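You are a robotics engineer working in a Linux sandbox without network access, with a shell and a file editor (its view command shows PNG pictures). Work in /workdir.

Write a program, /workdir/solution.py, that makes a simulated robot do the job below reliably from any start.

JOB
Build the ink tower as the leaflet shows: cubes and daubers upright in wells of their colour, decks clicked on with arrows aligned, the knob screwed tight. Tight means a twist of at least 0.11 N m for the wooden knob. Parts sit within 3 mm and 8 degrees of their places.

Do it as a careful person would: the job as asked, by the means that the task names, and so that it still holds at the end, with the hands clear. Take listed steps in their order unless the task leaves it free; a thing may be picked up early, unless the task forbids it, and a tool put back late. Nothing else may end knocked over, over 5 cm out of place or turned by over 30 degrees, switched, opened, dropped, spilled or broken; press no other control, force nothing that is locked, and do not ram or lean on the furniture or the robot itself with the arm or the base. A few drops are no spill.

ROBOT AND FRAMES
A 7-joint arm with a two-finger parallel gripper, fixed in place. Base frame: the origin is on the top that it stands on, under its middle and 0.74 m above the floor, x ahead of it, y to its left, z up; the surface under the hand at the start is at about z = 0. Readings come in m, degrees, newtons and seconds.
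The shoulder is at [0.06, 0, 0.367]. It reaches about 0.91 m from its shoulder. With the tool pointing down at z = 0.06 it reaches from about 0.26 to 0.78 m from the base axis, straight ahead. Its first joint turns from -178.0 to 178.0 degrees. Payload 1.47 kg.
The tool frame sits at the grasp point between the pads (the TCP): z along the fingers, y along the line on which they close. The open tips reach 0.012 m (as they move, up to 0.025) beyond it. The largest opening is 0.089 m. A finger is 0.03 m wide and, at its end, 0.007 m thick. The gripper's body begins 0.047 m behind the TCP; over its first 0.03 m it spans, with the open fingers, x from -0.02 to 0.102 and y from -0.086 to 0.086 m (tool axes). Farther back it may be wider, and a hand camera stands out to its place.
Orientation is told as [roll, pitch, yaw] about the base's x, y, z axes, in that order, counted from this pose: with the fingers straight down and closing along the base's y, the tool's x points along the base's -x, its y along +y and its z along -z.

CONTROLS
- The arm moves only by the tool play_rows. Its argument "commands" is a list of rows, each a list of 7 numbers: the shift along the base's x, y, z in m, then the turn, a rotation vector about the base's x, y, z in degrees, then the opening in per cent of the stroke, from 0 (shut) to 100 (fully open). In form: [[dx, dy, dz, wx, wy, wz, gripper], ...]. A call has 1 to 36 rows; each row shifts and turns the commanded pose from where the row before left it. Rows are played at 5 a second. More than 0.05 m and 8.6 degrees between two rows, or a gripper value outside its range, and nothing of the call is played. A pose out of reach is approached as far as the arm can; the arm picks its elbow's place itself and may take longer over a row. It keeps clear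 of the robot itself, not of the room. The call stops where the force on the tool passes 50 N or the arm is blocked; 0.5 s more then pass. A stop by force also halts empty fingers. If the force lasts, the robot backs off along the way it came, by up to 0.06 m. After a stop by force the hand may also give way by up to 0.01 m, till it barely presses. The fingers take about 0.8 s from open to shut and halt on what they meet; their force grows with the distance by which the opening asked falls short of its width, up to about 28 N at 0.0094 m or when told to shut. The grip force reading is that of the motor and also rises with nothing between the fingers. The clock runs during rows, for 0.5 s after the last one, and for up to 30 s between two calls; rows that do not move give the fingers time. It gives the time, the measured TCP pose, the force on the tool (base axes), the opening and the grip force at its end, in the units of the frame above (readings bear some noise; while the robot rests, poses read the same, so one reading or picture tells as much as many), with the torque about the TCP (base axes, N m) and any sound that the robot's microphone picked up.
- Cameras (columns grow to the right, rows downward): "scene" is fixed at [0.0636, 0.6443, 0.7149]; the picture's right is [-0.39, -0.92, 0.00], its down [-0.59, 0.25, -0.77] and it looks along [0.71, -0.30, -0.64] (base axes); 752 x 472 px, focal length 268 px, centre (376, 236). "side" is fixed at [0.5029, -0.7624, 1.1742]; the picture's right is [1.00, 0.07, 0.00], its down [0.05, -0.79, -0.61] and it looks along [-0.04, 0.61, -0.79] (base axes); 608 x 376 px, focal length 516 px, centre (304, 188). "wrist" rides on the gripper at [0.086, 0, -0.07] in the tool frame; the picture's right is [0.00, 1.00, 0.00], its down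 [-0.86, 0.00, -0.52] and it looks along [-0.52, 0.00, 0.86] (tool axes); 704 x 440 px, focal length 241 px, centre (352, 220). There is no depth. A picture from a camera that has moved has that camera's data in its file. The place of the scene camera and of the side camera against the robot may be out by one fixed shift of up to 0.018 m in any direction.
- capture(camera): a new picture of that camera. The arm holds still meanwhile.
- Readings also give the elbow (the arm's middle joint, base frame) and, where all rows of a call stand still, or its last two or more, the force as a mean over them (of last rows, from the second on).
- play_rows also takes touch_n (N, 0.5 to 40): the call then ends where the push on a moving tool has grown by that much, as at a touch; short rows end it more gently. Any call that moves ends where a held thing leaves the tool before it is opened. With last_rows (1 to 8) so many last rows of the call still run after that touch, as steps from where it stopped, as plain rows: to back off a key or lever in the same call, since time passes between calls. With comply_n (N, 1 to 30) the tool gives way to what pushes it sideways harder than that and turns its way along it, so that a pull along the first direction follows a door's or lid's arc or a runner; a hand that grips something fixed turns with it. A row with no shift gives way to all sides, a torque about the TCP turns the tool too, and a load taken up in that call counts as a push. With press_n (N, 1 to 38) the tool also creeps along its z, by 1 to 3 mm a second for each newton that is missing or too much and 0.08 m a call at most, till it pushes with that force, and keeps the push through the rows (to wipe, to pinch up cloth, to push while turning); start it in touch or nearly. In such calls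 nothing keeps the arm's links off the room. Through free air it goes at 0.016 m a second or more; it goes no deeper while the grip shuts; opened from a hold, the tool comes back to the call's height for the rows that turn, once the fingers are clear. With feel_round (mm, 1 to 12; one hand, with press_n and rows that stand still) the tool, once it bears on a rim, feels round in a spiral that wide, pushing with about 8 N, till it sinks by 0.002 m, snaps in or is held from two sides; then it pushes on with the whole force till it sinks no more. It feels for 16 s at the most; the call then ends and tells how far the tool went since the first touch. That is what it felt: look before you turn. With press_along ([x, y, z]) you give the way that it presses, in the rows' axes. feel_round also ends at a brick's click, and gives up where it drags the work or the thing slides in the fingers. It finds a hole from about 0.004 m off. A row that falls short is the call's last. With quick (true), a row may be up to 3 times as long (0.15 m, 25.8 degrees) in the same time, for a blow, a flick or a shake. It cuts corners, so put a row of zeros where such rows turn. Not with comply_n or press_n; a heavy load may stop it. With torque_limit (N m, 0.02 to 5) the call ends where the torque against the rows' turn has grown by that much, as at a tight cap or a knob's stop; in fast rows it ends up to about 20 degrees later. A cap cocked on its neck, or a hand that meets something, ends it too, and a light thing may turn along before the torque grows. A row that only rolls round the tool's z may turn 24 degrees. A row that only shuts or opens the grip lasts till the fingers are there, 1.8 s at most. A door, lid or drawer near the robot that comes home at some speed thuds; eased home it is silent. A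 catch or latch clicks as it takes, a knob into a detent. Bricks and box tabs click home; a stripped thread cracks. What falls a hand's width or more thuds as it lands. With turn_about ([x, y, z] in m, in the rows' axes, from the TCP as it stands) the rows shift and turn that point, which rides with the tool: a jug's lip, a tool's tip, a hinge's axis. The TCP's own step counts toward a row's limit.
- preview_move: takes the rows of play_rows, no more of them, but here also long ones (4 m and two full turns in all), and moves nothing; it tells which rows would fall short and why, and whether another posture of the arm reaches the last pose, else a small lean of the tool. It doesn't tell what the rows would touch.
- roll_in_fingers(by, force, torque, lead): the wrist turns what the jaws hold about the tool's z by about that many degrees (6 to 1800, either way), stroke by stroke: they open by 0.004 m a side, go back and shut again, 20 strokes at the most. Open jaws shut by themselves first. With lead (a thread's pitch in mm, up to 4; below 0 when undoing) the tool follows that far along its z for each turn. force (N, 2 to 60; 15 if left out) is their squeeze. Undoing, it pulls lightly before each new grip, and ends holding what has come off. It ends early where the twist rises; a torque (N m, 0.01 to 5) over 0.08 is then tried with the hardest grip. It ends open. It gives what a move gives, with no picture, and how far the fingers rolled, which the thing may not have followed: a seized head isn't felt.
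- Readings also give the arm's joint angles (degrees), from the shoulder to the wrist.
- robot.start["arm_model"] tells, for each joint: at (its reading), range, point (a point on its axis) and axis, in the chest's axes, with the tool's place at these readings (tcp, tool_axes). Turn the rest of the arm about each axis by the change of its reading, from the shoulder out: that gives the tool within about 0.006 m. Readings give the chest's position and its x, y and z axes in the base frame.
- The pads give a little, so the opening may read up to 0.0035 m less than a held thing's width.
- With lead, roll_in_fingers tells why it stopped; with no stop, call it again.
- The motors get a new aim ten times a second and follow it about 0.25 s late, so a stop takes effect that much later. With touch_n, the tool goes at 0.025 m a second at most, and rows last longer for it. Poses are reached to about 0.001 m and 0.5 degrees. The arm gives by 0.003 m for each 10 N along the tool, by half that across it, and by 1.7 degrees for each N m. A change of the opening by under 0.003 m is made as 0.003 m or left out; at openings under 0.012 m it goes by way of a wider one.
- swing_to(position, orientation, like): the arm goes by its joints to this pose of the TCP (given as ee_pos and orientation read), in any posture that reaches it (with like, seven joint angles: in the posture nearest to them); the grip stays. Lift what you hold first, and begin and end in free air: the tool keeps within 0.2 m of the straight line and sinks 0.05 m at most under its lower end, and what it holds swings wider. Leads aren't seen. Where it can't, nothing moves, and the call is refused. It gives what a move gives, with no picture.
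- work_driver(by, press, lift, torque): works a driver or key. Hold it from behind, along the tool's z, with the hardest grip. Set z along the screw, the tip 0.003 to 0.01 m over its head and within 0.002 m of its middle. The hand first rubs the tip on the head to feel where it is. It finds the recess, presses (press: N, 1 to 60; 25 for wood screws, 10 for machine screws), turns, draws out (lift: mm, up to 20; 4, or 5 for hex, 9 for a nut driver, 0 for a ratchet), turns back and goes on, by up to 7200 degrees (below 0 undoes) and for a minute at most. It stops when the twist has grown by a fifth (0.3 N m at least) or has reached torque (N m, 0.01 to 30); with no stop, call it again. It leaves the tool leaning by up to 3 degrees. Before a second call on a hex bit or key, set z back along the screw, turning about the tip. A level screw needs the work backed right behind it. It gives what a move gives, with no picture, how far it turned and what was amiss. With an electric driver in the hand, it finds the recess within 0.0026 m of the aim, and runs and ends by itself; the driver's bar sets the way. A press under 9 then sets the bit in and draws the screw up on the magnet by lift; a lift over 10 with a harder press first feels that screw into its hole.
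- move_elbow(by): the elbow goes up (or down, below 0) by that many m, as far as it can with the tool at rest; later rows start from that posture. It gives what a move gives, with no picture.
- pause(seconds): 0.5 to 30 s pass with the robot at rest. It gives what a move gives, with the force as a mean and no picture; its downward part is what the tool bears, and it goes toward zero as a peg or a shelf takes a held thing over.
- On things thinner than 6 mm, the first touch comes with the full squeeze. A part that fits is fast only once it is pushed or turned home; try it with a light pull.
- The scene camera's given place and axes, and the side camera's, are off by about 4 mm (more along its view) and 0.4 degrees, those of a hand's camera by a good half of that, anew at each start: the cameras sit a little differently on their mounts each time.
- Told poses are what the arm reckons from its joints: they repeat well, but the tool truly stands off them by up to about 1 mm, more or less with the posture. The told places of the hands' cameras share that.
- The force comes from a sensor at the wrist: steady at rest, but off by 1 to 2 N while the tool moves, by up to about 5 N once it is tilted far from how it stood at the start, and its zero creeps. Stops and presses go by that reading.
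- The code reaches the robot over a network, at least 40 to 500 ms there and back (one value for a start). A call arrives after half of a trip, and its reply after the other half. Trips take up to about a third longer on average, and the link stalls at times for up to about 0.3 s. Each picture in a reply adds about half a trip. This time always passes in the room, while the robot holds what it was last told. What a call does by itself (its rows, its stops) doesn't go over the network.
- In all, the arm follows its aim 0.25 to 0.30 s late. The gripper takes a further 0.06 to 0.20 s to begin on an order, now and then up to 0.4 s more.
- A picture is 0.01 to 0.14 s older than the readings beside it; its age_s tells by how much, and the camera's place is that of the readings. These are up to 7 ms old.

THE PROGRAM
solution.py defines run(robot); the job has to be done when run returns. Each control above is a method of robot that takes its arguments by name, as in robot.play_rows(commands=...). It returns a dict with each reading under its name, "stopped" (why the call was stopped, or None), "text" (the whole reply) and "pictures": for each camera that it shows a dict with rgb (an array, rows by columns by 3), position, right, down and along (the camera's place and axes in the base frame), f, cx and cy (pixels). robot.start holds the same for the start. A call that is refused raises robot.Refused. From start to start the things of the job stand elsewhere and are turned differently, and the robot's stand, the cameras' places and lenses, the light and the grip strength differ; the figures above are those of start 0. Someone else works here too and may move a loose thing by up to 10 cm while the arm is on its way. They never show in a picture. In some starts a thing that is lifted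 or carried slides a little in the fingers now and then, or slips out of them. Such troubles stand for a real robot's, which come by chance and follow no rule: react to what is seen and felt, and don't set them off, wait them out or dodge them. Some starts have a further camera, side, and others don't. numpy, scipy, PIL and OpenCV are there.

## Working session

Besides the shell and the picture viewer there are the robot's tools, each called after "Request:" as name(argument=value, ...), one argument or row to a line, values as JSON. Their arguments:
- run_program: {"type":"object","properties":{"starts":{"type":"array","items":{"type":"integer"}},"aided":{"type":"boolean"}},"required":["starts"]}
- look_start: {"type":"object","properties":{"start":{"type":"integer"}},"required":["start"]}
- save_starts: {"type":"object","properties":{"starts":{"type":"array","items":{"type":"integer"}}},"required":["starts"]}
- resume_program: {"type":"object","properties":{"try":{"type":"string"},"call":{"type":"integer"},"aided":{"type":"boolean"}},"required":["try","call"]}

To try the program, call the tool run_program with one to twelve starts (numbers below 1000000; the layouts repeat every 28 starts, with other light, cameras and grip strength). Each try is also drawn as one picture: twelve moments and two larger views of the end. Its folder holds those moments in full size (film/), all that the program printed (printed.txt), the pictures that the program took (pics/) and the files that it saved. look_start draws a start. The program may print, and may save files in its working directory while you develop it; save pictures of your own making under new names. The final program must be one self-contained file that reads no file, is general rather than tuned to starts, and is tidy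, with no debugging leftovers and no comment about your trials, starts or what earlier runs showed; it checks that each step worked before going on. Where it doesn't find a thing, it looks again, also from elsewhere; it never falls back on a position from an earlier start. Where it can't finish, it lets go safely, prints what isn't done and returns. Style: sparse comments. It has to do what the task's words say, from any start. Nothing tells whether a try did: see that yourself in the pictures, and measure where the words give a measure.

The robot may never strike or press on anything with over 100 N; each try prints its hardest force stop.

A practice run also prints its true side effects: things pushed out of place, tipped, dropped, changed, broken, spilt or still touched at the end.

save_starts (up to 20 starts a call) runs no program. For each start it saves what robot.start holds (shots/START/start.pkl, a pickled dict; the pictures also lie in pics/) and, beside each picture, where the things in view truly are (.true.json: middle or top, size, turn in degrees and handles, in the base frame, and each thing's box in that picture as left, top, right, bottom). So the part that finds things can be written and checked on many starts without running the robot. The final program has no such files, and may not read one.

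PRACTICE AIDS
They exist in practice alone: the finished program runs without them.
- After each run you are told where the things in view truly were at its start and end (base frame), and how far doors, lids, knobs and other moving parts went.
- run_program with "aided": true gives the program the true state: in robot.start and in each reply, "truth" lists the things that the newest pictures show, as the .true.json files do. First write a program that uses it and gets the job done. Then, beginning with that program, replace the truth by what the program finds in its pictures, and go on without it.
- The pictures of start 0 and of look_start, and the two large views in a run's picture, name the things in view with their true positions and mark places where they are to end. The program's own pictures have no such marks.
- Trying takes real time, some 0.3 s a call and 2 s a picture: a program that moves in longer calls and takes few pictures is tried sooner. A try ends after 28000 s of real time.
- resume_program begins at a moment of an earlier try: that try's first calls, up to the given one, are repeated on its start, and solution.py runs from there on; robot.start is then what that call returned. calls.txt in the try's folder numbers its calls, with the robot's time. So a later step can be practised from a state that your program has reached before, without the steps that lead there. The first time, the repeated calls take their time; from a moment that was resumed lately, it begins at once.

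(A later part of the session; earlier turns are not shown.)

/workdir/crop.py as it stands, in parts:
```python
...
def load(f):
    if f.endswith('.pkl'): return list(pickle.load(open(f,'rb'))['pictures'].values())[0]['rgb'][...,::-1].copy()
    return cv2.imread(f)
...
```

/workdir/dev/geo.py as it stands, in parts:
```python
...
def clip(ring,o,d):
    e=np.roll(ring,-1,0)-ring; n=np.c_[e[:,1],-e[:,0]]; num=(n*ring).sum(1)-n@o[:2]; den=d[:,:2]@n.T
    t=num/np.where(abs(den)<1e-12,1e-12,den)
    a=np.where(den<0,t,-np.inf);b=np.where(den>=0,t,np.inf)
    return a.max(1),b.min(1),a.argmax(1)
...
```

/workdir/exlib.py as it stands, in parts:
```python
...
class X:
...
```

```bash
cd /workdir/dev; cat > rect2.py <<'E'
import sys,pickle,glob,numpy as np,cv2
from scipy.spatial.transform import Rotation as Rot
np.set_printoptions(precision=1,suppress=True)
def L(f,cam='wrist'):
    p=pickle.load(open('../runs/'+f+'.pkl','rb'))['pictures'][cam]
    if cam=='wrist': p['position']=p['position']+(-.47*p['right']-2.0*p['down'])/1000
    return p
def plane(p,c,ex,ey,half=25,res=10):
    g=(np.arange(int(2*half*res))+.5)/res-half; X,Y=np.meshgrid(g,-g)
    W=X[...,None]*ex+Y[...,None]*ey+np.array(c)-p['position']*1000
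    d=W@p['along']; u=W@p['right']/d*p['f']+p['cx']-.5; v=W@p['down']/d*p['f']+p['cy']-.5
    im=cv2.remap(p['rgb'][...,::-1].copy(),u.astype('f4'),v.astype('f4'),cv2.INTER_CUBIC)
    for k in range(-half,half+1,5):
        for l in range(-half,half+1,5): cv2.circle(im,(int((k+half)*res),int((l+half)*res)),2 if k*l==0 else 1,(255,0,255),-1)
    return im
def vert(p,c):
    d=np.array(c)-p['position']*1000; d[2]=0; d/=np.linalg.norm(d); return plane(p,c,np.cross(d,[0,0,1]),np.array([0,0,1.]))
def ax(a): return np.array([np.cos(np.radians(a)),np.sin(np.radians(a)),0])
def bp(p,u,v,z):
    d=p['along']+(u-p['cx'])/p['f']*p['right']+(v-p['cy'])/p['f']*p['down']; o=p['position']*1000; return o+d*(z-o[2])/d[2]
a=L('004_start2/16_low_side'); b=L('003_start2/17_sealed_orange_cube'); 
t=[vert(L('004_start2/15_knob_side'),(78.5,-334.5,20)),plane(L('004_start2/13_knob'),(78.5,-334.5,29),ax(0),ax(90)),vert(a,(219.5,-538.5,20)),
 plane(a,np.array((119.5,-443.5,20))+16*ax(68),ax(158),np.array([0,0,1.])),plane(b,(280.5,-432.5,21),ax(157),ax(247)),vert(L('003_start2/17_sealed_orange_cube'),(405.5,-201.5,20))]
cv2.imwrite('../m.png',np.vstack([np.hstack(t[:3]),np.hstack(t[3:])]))
def tri(obs):
    A=0;B=0
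    for p,u,v in obs:
        d=p['along']+(u-p['cx'])/p['f']*p['right']+(v-p['cy'])/p['f']*p['down']; d/=np.linalg.norm(d); M=np.eye(3)-np.outer(d,d); A=A+M; B=B+M@p['position']*1000
    return np.linalg.solve(A,B)
p17,p18=L('004_start2/17_plate'),L('004_start2/18_plate')
print('plate top corner',tri([(p17,403,309),(p18,439,324)]),'bottom',tri([(p17,399,292),(p18,435,306)]), bp(p17,249,389,100),bp(p17,477,367,100))
E
python3 rect2.py
```

```text
plate top corner [ 134.3 -126.5   95.1] bottom [ 138.9 -127.9   67.5] [134.6 221.3 100. ] [ -66.5 -141.9  100. ]
```

View /workdir/m.png

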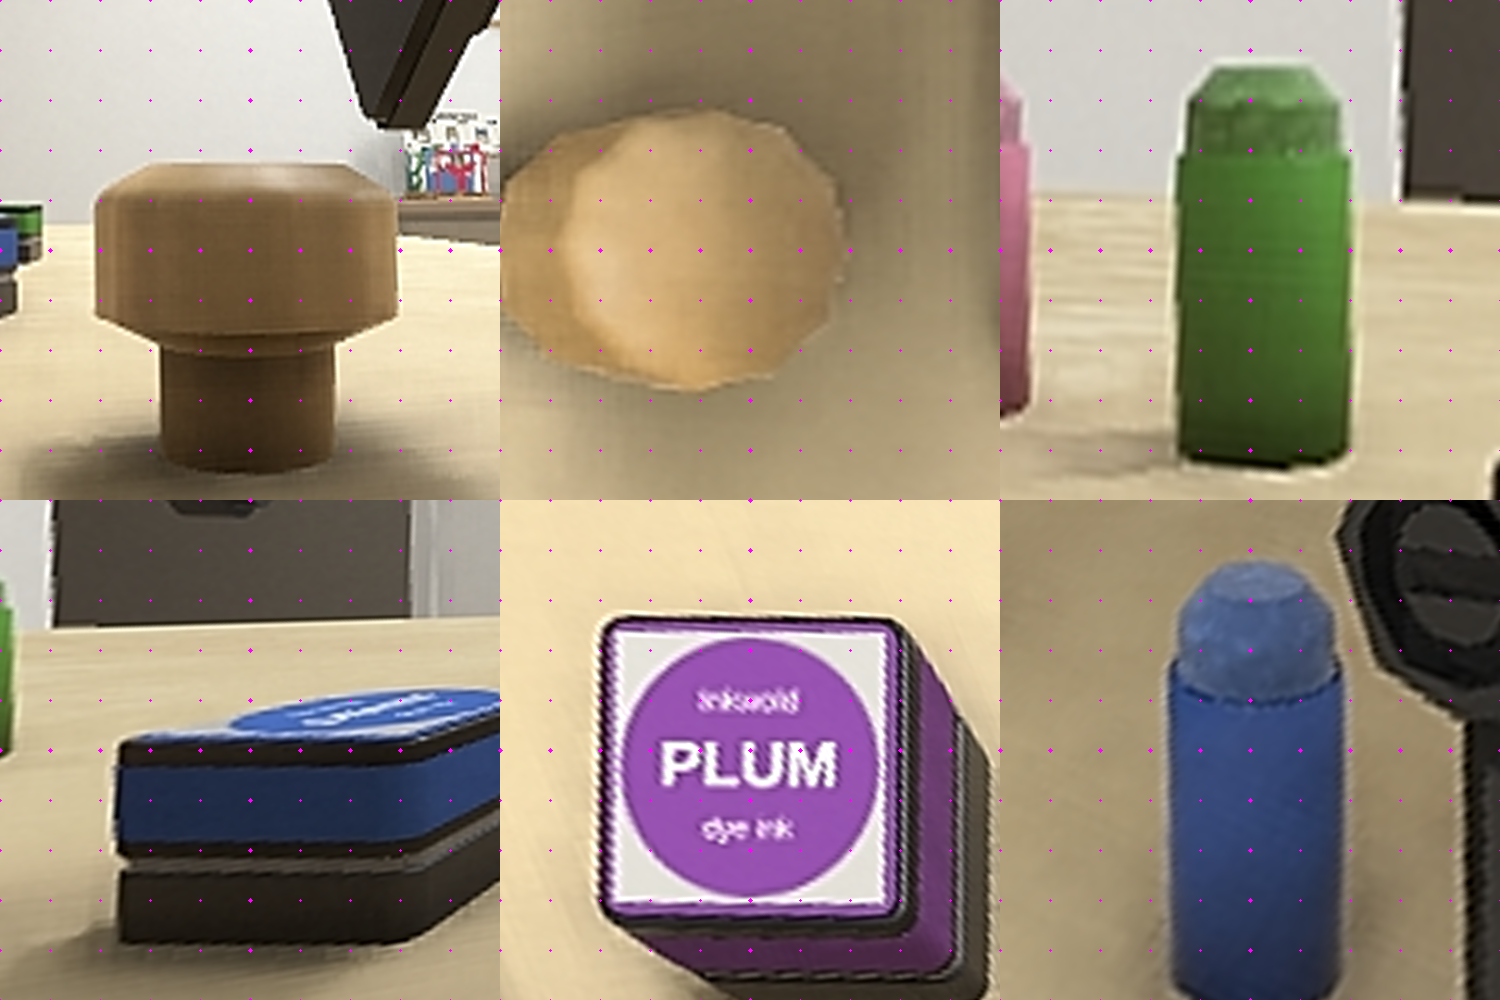

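```bash
cd /workdir; df -h . | tail -1
mkdir -p src; cat > src/a_head.py <<'E'
"""Builds the ink tower: cubes, decks, daubers and knob, in the leaflet's order.

Parts are found by matching solid models to the pictures, the hand camera is calibrated
on the tower base, and each step is checked by touch and by sight. Lengths are in metres.
"""
import cv2
import numpy as np
from scipy.spatial.transform import Rotation

MM = 0.001
UP = np.array([0.0, 0.0, 1.0])


class Trouble(Exception):
    """A step did not work out."""


# ---------------------------------------------------------------- poses

def turn(axis, degrees):
    """Rotation matrices about x (0), y (1) or z (2)."""
    a = np.radians(degrees)
    i, j = (axis + 1) % 3, (axis + 2) % 3
    rot = np.zeros(np.shape(a) + (3, 3))
    rot[..., axis, axis] = 1
    rot[..., i, i] = rot[..., j, j] = np.cos(a)
    rot[..., j, i] = np.sin(a)
    rot[..., i, j] = -np.sin(a)
    return rot


def pose(position=(0, 0, 0), rot=np.eye(3)):
    t = np.eye(4)
    t[:3, :3], t[:3, 3] = rot, position
    return t


def inverse(t):
    return pose(-t[:3, :3].T @ t[:3, 3], t[:3, :3].T)


def apply(t, points):
    return np.asarray(points) @ t[:3, :3].T + t[:3, 3]


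def shifted(t, shift):
    return pose(t[:3, 3] + shift, t[:3, :3])


def twist(v):
    """The pose of a shift and a rotation vector."""
    return pose(v[:3], Rotation.from_rotvec(v[3:]).as_matrix())


def heading(v):
    return np.degrees(np.arctan2(v[1], v[0]))


def wrap(degrees, period=360):
    return (degrees + period / 2) % period - period / 2


def norm(v):
    return np.linalg.norm(v, axis=-1)


E
cat > src/b_arm.py <<'E'
# ---------------------------------------------------------------- arm and hand

DOWN = np.diag([-1.0, 1.0, -1.0])
SHOULDER = np.array([0.06, 0.0, 0.367])
UPPER_ARM = np.array([0.0525, 0.0, 0.293])
FOREARM = np.array([-0.0775, 0.0, 0.3425])
WRIST = np.array([-0.076, 0.0, 0.2468])
FLANGE = np.diag([-1.0, -1.0, 1.0])
JOINT_MIN = np.array([-175, -116, -175, -3, -175, -95, -175])
JOINT_MAX = np.array([175, 118, 175, 181, 175, 178, 175])
STROKE = 0.0889


def tool_pose(position, yaw, tilt=0.0):
    """Fingers down, leaning by tilt about the line on which they close."""
    return pose(position, turn(2, yaw) @ turn(1, tilt) @ DOWN)


def tip_reach(opening):
    return np.sqrt(0.055 ** 2 - (opening / 2 - 0.009) ** 2) - 0.030


def hand_spheres(opening):
    """Rows of x, y, z, radius in the tool frame."""
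    tip, half = tip_reach(opening), opening / 2
    balls = [(0, 0, -0.06, 0.02), (0, 0, -0.085, 0.028), (0, 0, -0.145, 0.04),
             (0.07, 0, -0.11, 0.013), (0.05, 0, -0.135, 0.013)]
    for s in (-1, 1):
        balls += [(0, s * 0.035, -0.062, 0.02), (0, s * 0.027, -0.088, 0.028),
                  (0, s * 0.01, -0.115, 0.038), (-0.035, s * 0.015, -0.1, 0.02),
                  (-0.035, s * 0.015, -0.125, 0.02), (0.09, s * 0.008, -0.08, 0.022),
                  (0, s * (half + 0.026), tip - 0.068, 0.016)]
        for x in (-0.008, 0.008):
            balls += [(x, s * (half + 0.011), tip - 0.046, 0.01)]
        for x in (-0.012, -0.004, 0.004, 0.012):
            balls += [(x, s * (half + r), tip - z, r) for z, r in
                      ((0.0035, 0.0035), (0.01, 0.0035), (0.019, 0.005), (0.028, 0.005))]
    return np.array(balls)


def arm_frames(q):
    """For postures in rows: the links' spheres, and the tool's rotations and places."""
    r3 = turn(2, q[:, 0]) @ turn(1, q[:, 1]) @ turn(2, q[:, 2])
    r4 = r3 @ turn(1, q[:, 3])
    r6 = r4 @ turn(2, q[:, 4]) @ turn(1, q[:, 5])
    elbow = SHOULDER + r3 @ UPPER_ARM
    wrist = elbow + r4 @ FOREARM
    links = [SHOULDER + r3 @ (0, 0, z) for z in (0.08, 0.16, 0.24)] + [elbow]
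    links += [elbow + r4 @ (-0.0775, 0, z) for z in (0.06, 0.13, 0.2, 0.27)] + [wrist]
    links += [wrist + r6 @ (-0.076, 0, z) for z in (-0.01, 0.055)]
    return np.stack(links, 1), r6 @ turn(2, q[:, 6]) @ FLANGE, wrist + r6 @ WRIST


LINK_RADII = np.array([0.06, 0.055, 0.055, 0.07, 0.05, 0.045, 0.045, 0.045, 0.055, 0.05, 0.045])


def postures(tool, last_joint=np.arange(-174.0, 175.0, 1.5)):
    """All joint angles that reach a tool pose, for these values of the last joint."""
    q7 = np.tile(last_joint, 2)
    side = np.repeat([1, -1], len(last_joint))
    r6 = tool[:3, :3] @ FLANGE @ turn(2, -q7)
    back = SHOULDER - tool[:3, 3] + r6 @ WRIST
    upper, fore = norm(UPPER_ARM), norm(FOREARM)
    bend = (norm(back) ** 2 - upper ** 2 - fore ** 2) / (2 * upper * fore)
    straight = heading(UPPER_ARM[[2, 0]]) - heading(FOREARM[[2, 0]])
    q4 = straight + np.degrees(np.arccos(np.clip(bend, -1, 1)))
    v4 = -(turn(1, -q4) @ UPPER_ARM + FOREARM)
    v6 = np.einsum('nji,nj->ni', r6, back)
    sine = -v6[:, 1] / v4[:, 0]
    cosine = side * np.sqrt(np.clip(1 - sine ** 2, 0, 1))
    q5 = np.degrees(np.arctan2(sine, cosine))
    q6 = wrap(np.degrees(np.arctan2(v4[:, 0] * cosine, v4[:, 2]) - np.arctan2(v6[:, 0], v6[:, 2])))
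    r3 = r6 @ turn(1, -q6) @ turn(2, -q5) @ turn(1, -q4)
    found = []
    for s in (1, -1):
        q1 = np.degrees(np.arctan2(s * r3[:, 1, 2], s * r3[:, 0, 2]))
        q2 = s * np.degrees(np.arccos(np.clip(r3[:, 2, 2], -1, 1)))
        q3 = np.degrees(np.arctan2(s * r3[:, 2, 1], -s * r3[:, 2, 0]))
        found.append(np.c_[q1, q2, q3, q4, q5, q6, q7][(abs(bend) < 1) & (abs(sine) < 1)])
    q = np.vstack(found)
    return q[((q > JOINT_MIN + 2) & (q < JOINT_MAX - 2)).all(1)]


def box_distance(points, low, high):
    d = np.maximum(np.subtract(low, points), np.subtract(points, high))
    return norm(np.maximum(d, 0)) + np.minimum(d.max(-1), 0)


def stand_distance(points):
    """Distance from the robot's own plate, foot and column."""
    plate = box_distance(points, (-0.22, -0.128, 0.066), (0.136, 0.222, 0.1))
    foot = np.hypot(np.maximum(norm(points[..., :2]) - 0.115, 0), np.maximum(points[..., 2] - 0.07, 0))
    column = box_distance(points, (0.06, 0, 0.1), SHOULDER) - 0.06
    return np.minimum(np.minimum(plate, foot), column)


def self_clearance(links, rot, tcp):
    """Clearance of postures from the robot itself."""
    head = np.array([(0, 0, -0.13), (0.09, 0, -0.08), (0, 0, -0.06)])
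    hand = tcp[:, None] + np.einsum('nij,kj->nki', rot, head)
    outer = np.concatenate([links[:, 6:], hand], 1)
    radii = np.r_[LINK_RADII[6:], 0.045, 0.025, 0.03]
    stand = (stand_distance(outer) - radii).min(1)
    upper = norm(outer[:, 1:, None] - links[:, None, :3]) - radii[1:, None] - LINK_RADII[:3]
    fore = norm(hand[:, :, None] - links[:, None, 5:8]) - radii[-3:, None] - LINK_RADII[5:8]
    behind = (links[..., 0] - LINK_RADII + 0.12).min(1)
    return np.min([stand, upper.min((1, 2)), fore.min((1, 2)), behind], 0)


E
cat > dev/rec.py <<'E'


class Recorder:
    def __init__(self, robot):
        self._r, self.Refused, self.start, self.log = robot, robot.Refused, robot.start, []
        self._keep('start', {}, robot.start)

    def _keep(self, name, kw, out):
        import pickle
        o = out
        if isinstance(out, dict):
            o = dict(out)
            o['pictures'] = {k: {a: (b if a != 'rgb' else None) for a, b in p.items()} for k, p in out.get('pictures', {}).items()}
        self.log.append((name, kw, o))
        with open('log.pkl', 'ab') as f:
            pickle.dump((name, kw, o), f)

    def __getattr__(self, name):
        def call(**kw):
            try:
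                out = getattr(self._r, name)(**kw)
            except self.Refused as e:
                self._keep(name, kw, 'REFUSED ' + str(e))
                raise
            self._keep(name, kw, out)
            return out
        return call
E
cat > dev/t1.py <<'E'


import time
def run(robot):
    robot = Recorder(robot); t0 = time.time()
    T = {t['name']: t for t in robot.start['truth']}
    state = dict(q=np.array(robot.start['joint angles']), t=0)
    def swing(tool):
        q = postures(tool); links, rot, tcp = arm_frames(q)
        c = abs(q[:, 2]) + .3 * abs(q[:, 4]) + 3000 * np.maximum(.03 - self_clearance(links, rot, tcp), 0) + .2 * abs(q - state['q']).sum(1)
        q = q[c.argmin()]
        o = Rotation.from_matrix(tool[:3, :3] @ DOWN).as_euler('xyz', degrees=True)
        try:
            r = robot.swing_to(position=tool[:3, 3].tolist(), orientation=o.tolist(), like=q.tolist())
        except robot.Refused as e:
            print('refused', q.round(), e); return
        state['q'] = np.array(r['joint angles'])
        print('want', q.round(), 'dq', (state['q'] - q).round(1), 'err', ((r['ee_pos'] - tool[:3, 3]) * 1000).round(1), wrap(r['orientation'] - o).round(1), 'dt %.1f' % (r['time'] - state['t']), r['stopped'])
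        robot.capture(camera='wrist')
        r2 = robot.pause(seconds=.5); state['t'] = r2['time']
        print('   drift', (np.subtract(r2['ee_pos'], r['ee_pos']) * 1000).round(1))
    p = np.array(robot.start['ee_pos']); az = heading(p - SHOULDER)
    robot.play_rows(commands=[[0, 0, float(.36 - p[2]) / 3, 0, 0, 0, 100]] * 3)
    c = SHOULDER * (1, 1, 0) + turn(2, az) @ (.36, 0, .36)
    for d in ((45, 135, 225, 315) if state['q'][6] > 0 else (315, 225, 135, 45)):
        swing(tool_pose(c, az + d))
    b = np.array(T['tower base']['centre']); az = heading(b - SHOULDER)
    ds = (50, 137, 223, 310) if state['q'][6] > 0 else (310, 223, 137, 50)
    swing(tool_pose((b[0], b[1], .3), az + ds[0]))
    for d, z in zip(ds, (.2, .1, .17, .1)):
        swing(tool_pose((b[0], b[1], z), az + d))
    print('real', time.time() - t0)
E
cat src/a_head.py src/b_arm.py dev/rec.py dev/t1.py > solution.py; python3 -c "
from solution import *
t=tool_pose((.3717,-.2974,.3155),0); q=postures(t); print(len(q), q[abs(q[:,2]-4.5).argmin()]); l,r,p=arm_frames(q); print(abs(p-t[:3,3]).max(),abs(r-t[:3,:3]).max())"
```

```text
/dev/vda        252G  1.6G   80G   2% /
231 [-42.12970048  -6.55294145  -1.4755773  126.1484631   -0.19364378
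  60.40246477 136.5       ]
3.885780586188048e-16 1.1022519819409727e-15
```

Request:
run_program(
  starts=[0,10],
  aided=true,
)

```text
start 0: the program ran to its end; ended at 36 s after 28 calls; force stops 0; side effects: none; picture: runs/005_start0/film.png
truly, at the start (base frame, m): tower base middle [0.36, -0.048, 0.03], turned -72.0 degrees; sealed pink cube middle [0.088, 0.313, 0.011], turned 74.0 degrees; sealed orange cube middle [0.612, -0.158, 0.011], turned -114.0 degrees; sealed red cube middle [0.372, 0.385, 0.011], turned 56.0 degrees; sealed purple cube middle [0.445, 0.164, 0.011], turned 68.0 degrees; sealed yellow cube middle [0.207, 0.031, 0.011], turned -1.0 degrees; sealed green cube middle [0.503, -0.151, 0.011], turned 56.0 degrees; sealed teal cube middle [0.195, 0.163, 0.011], turned -96.0 degrees; sealed blue cube middle [0.417, 0.092, 0.011], turned 105.0 degrees; pink dauber middle [0.526, -0.218, 0.02], turned -71.0 degrees; red dauber middle [0.239, 0.318, 0.02], turned 12.0 degrees; green dauber middle [0.714, -0.107, 0.02], turned -36.0 degrees; blue dauber middle [0.265, 0.358, 0.02], turned -9.0 degrees; cube deck middle [0.333, 0.214, 0.025], turned -139.0 degrees; dauber deck middle [0.509, 0.042, 0.033], turned 50.0 degrees; wooden knob middle [0.794, 0.005, 0.015], turned 100.0 degrees
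truly, at the end (base frame, m): tower base middle [0.36, -0.048, 0.03], turned -72.0 degrees; sealed pink cube middle [0.088, 0.313, 0.011], turned 74.0 degrees; sealed orange cube middle [0.612, -0.158, 0.011], turned -114.0 degrees; sealed red cube middle [0.372, 0.385, 0.011], turned 56.0 degrees; sealed purple cube middle [0.445, 0.164, 0.011], turned 68.0 degrees; sealed yellow cube middle [0.207, 0.031, 0.011], turned -1.0 degrees; sealed green cube middle [0.503, -0.151, 0.011], turned 56.0 degrees; sealed teal cube middle [0.195, 0.163, 0.011], turned -96.0 degrees; sealed blue cube middle [0.417, 0.092, 0.011], turned 105.0 degrees; pink dauber middle [0.526, -0.218, 0.02], turned -71.0 degrees; red dauber middle [0.239, 0.318, 0.02], turned 12.0 degrees; green dauber middle [0.714, -0.107, 0.02], turned -36.0 degrees; blue dauber middle [0.265, 0.358, 0.02], turned -9.0 degrees; cube deck middle [0.333, 0.214, 0.025], turned -139.0 degrees; dauber deck middle [0.509, 0.042, 0.033], turned 50.0 degrees; wooden knob middle [0.794, 0.005, 0.015], turned 100.0 degrees
want [-44. -22.   0. 134.   0.  69. 135.] dq [-0.3 -0.2  0.3  0.3 -0.  -0.3  0.1] err [-0.2  0.2 -0.4] [-0.2 -0.1 -0.1] dt 2.6 None
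   drift [ 0.3 -0.2  0.2]
want [-44. -22.  -0. 134.  -0.  69.  45.] dq [ 1.7 -0.1 -1.5  0.  -0.5  0.   0.5] err [-0.2 -0.1  0.5] [-0.1  0.  -0. ] dt 2.7 None
   drift [0.1 0.  0. ]
want [-44. -22.   0. 134.   0.  69. -45.] dq [ 3.8 -0.1 -3.3  0.  -1.3  0.   1.1] err [ 0.1 -0.1  0.2] [0.  0.1 0.1] dt 2.7 None
   drift [0.  0.1 0. ]
want [ -44.  -22.   -0.  134.   -0.   69. -135.] dq [-0.2 -0.   0.1  0.   0.2 -0.1 -0.1] err [ 0.1 -0.2  0. ] [ 0.1  0.1 -0.1] dt 2.7 None
   drift [0.1 0.1 0. ]
want [ -52.  -41.   38.  149.   26.   67. -153.] dq [ 2.4  0.9 -1.7  0.2 -1.6 -0.8  1.6] err [0.3 0.3 0.3] [ 0.  -0.2 -0. ] dt 1.7 None
   drift [ 0.  -0.2 -0.1]
want [ -10.  -20.    1.  160.    1.   40. -130.] dq [-0.2  0.   0.2  0.1 -0.1 -0.   0.1] err [-0.4  0.  -0.3] [-0.1 -0.1 -0. ] dt 1.8 None
   drift [ 0.  -0.2  0.3]
want [ -4.   2.  -4. 163.   1.  15. -44.] dq [-4.1  0.1  4.   0.1 -0.3 -0.1  0.4] err [-0.3  0.6 -0.6] [-0.1  0.  -0.2] dt 2.7 None
   drift [0.3 0.  0.2]
want [ -8. -14.  -2. 162.  -1.  33.  44.] dq [-1.3  0.1  1.4 -0.1  1.1  0.2 -0.8] err [ 0.   0.4 -0.2] [-0.1 -0.3 -0. ] dt 2.7 None
   drift [ 0.1  0.  -0.1]
want [-14.   2.   4. 163.  -1.  15. 130.] dq [-3.2 -0.   3.   0.  -0.4  0.1  0.2] err [-0.3 -0.1  0.2] [0.  0.  0.1] dt 2.7 None
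   drift [ 0.1 -0.1  0.2]
real 42.20989727973938

start 10: the program ran to its end; ended at 35 s after 28 calls; force stops 0; side effects: none; picture: runs/005_start10/film.png
truly, at the start (base frame, m): tower base middle [0.286, 0.004, 0.03], turned -24.0 degrees; sealed pink cube middle [0.116, 0.33, 0.011], turned -28.0 degrees; sealed orange cube middle [0.721, -0.101, 0.011], turned 122.0 degrees; sealed red cube middle [0.063, 0.252, 0.011], turned -47.0 degrees; sealed purple cube middle [0.277, 0.406, 0.011], turned 122.0 degrees; sealed yellow cube middle [0.272, 0.538, 0.011], turned 21.0 degrees; sealed green cube middle [0.328, -0.234, 0.011], turned -135.0 degrees; sealed teal cube middle [0.293, 0.155, 0.011], turned -145.0 degrees; sealed blue cube middle [0.376, -0.143, 0.011], turned 140.0 degrees; pink dauber middle [0.684, 0.042, 0.02], turned -70.0 degrees; red dauber middle [0.389, 0.184, 0.02], turned -21.0 degrees; green dauber middle [0.409, 0.218, 0.02], turned -29.0 degrees; blue dauber middle [0.073, 0.443, 0.02], turned -132.0 degrees; cube deck middle [0.248, 0.299, 0.025], turned 130.0 degrees; dauber deck middle [0.532, -0.024, 0.033], turned -141.0 degrees; wooden knob middle [0.695, -0.044, 0.015], turned 176.0 degrees
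truly, at the end (base frame, m): tower base middle [0.286, 0.004, 0.03], turned -24.0 degrees; sealed pink cube middle [0.116, 0.33, 0.011], turned -28.0 degrees; sealed orange cube middle [0.721, -0.101, 0.011], turned 122.0 degrees; sealed red cube middle [0.063, 0.252, 0.011], turned -47.0 degrees; sealed purple cube middle [0.277, 0.406, 0.011], turned 122.0 degrees; sealed yellow cube middle [0.272, 0.538, 0.011], turned 21.0 degrees; sealed green cube middle [0.328, -0.234, 0.011], turned -135.0 degrees; sealed teal cube middle [0.293, 0.155, 0.011], turned -145.0 degrees; sealed blue cube middle [0.376, -0.143, 0.011], turned 140.0 degrees; pink dauber middle [0.684, 0.042, 0.02], turned -70.0 degrees; red dauber middle [0.389, 0.184, 0.02], turned -21.0 degrees; green dauber middle [0.409, 0.218, 0.02], turned -29.0 degrees; blue dauber middle [0.073, 0.443, 0.02], turned -132.0 degrees; cube deck middle [0.248, 0.299, 0.025], turned 130.0 degrees; dauber deck middle [0.532, -0.024, 0.033], turned -141.0 degrees; wooden knob middle [0.695, -0.044, 0.015], turned 176.0 degrees
want [-10. -22.   0. 134.   0.  69. 135.] dq [-0.1  0.1  0.1  0.  -0.  -0.1 -0.1] err [-0.1 -0.2 -0.4] [0. 0. 0.] dt 3.8 None
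   drift [ 0.  -0.1  0.4]
want [-10. -22.   0. 134.   0.  69.  45.] dq [ 0.4 -0.  -0.4  0.1 -0.1 -0.2 -0.1] err [ 0.1 -0.1 -0.3] [-0.1  0.   0.2] dt 2.6 None
   drift [0. 0. 0.]
want [-10. -22.   0. 134.   0.  69. -45.] dq [ 2.1 -0.  -1.9  0.  -0.7 -0.1  0.5] err [0.2 0.1 0.4] [0.  0.1 0.1] dt 2.5 None
   drift [-0.1 -0.1 -0.2]
want [ -10.  -22.    0.  134.    0.   69. -135.] dq [ 1.  -0.  -1.   0.1 -0.2 -0.1  0. ] err [ 0.1 -0.3  0. ] [0.2 0.  0.1] dt 2.6 None
   drift [0.  0.1 0. ]
want [ 66. -81. -45. 157. -45.  97. -81.] dq [-2.7  2.2  1.   0.6  1.4 -2.4 -2.1] err [-0.6  0.4 -0.3] [ 0.1 -0.1  0.1] dt 2.3 None
   drift [ 0.9 -0.4  0.2]
want [ 67. -93. -68. 167. -69.  98. -76.] dq [-1.9  4.6  0.7  0.3  1.9 -4.4 -1.3] err [-0.4  0.5  0.1] [-0.1  0.1 -0.2] dt 1.3 None
   drift [ 0.1 -0.2  0.2]
want [  0. -10.   1. 178.   1.  12. -44.] dq [ 0.7 -0.1 -1.  -0.  -1.3  0.1  0.9] err [-0.3  0.1  0.2] [ 0.  -0.1 -0. ] dt 2.4 None
   drift [0.1 0.1 0.2]
want [  2. -34.  -1. 176.  -1.  38.  44.] dq [-0.4  0.1  0.4 -0.2  0.6  0.2 -0.6] err [ 0.1 -0.2  0.4] [ 0.  -0.2 -0. ] dt 2.5 None
   drift [ 0.2 -0.1 -0.1]
want [  2. -10.  -1. 178.  -1.  12. 130.] dq [-0.2  0.2  0.5 -0.1  1.7 -0.1 -1.1] err [-0.1  0.2 -0.6] [ 0.2 -0.1 -0.2] dt 2.5 None
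   drift [0.  0.  0.2]
real 42.21123790740967
```

```bash
cd /workdir; cat runs/*_start10/printed.txt
```

```text
want [-10. -22.   0. 134.   0.  69. 135.] dq [-0.1  0.1  0.1  0.  -0.  -0.1 -0.1] err [-0.1 -0.2 -0.4] [0. 0. 0.] dt 3.8 None
   drift [ 0.  -0.1  0.4]
want [-10. -22.   0. 134.   0.  69.  45.] dq [ 0.4 -0.  -0.4  0.1 -0.1 -0.2 -0.1] err [ 0.1 -0.1 -0.3] [-0.1  0.   0.2] dt 2.6 None
   drift [0. 0. 0.]
want [-10. -22.   0. 134.   0.  69. -45.] dq [ 2.1 -0.  -1.9  0.  -0.7 -0.1  0.5] err [0.2 0.1 0.4] [0.  0.1 0.1] dt 2.5 None
   drift [-0.1 -0.1 -0.2]
want [ -10.  -22.    0.  134.    0.   69. -135.] dq [ 1.  -0.  -1.   0.1 -0.2 -0.1  0. ] err [ 0.1 -0.3  0. ] [0.2 0.  0.1] dt 2.6 None
   drift [0.  0.1 0. ]
want [ 66. -81. -45. 157. -45.  97. -81.] dq [-2.7  2.2  1.   0.6  1.4 -2.4 -2.1] err [-0.6  0.4 -0.3] [ 0.1 -0.1  0.1] dt 2.3 None
   drift [ 0.9 -0.4  0.2]
want [ 67. -93. -68. 167. -69.  98. -76.] dq [-1.9  4.6  0.7  0.3  1.9 -4.4 -1.3] err [-0.4  0.5  0.1] [-0.1  0.1 -0.2] dt 1.3 None
   drift [ 0.1 -0.2  0.2]
want [  0. -10.   1. 178.   1.  12. -44.] dq [ 0.7 -0.1 -1.  -0.  -1.3  0.1  0.9] err [-0.3  0.1  0.2] [ 0.  -0.1 -0. ] dt 2.4 None
   drift [0.1 0.1 0.2]
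want [  2. -34.  -1. 176.  -1.  38.  44.] dq [-0.4  0.1  0.4 -0.2  0.6  0.2 -0.6] err [ 0.1 -0.2  0.4] [ 0.  -0.2 -0. ] dt 2.5 None
   drift [ 0.2 -0.1 -0.1]
want [  2. -10.  -1. 178.  -1.  12. 130.] dq [-0.2  0.2  0.5 -0.1  1.7 -0.1 -1.1] err [-0.1  0.2 -0.6] [ 0.2 -0.1 -0.2] dt 2.5 None
   drift [0.  0.  0.2]
real 42.21123790740967
```

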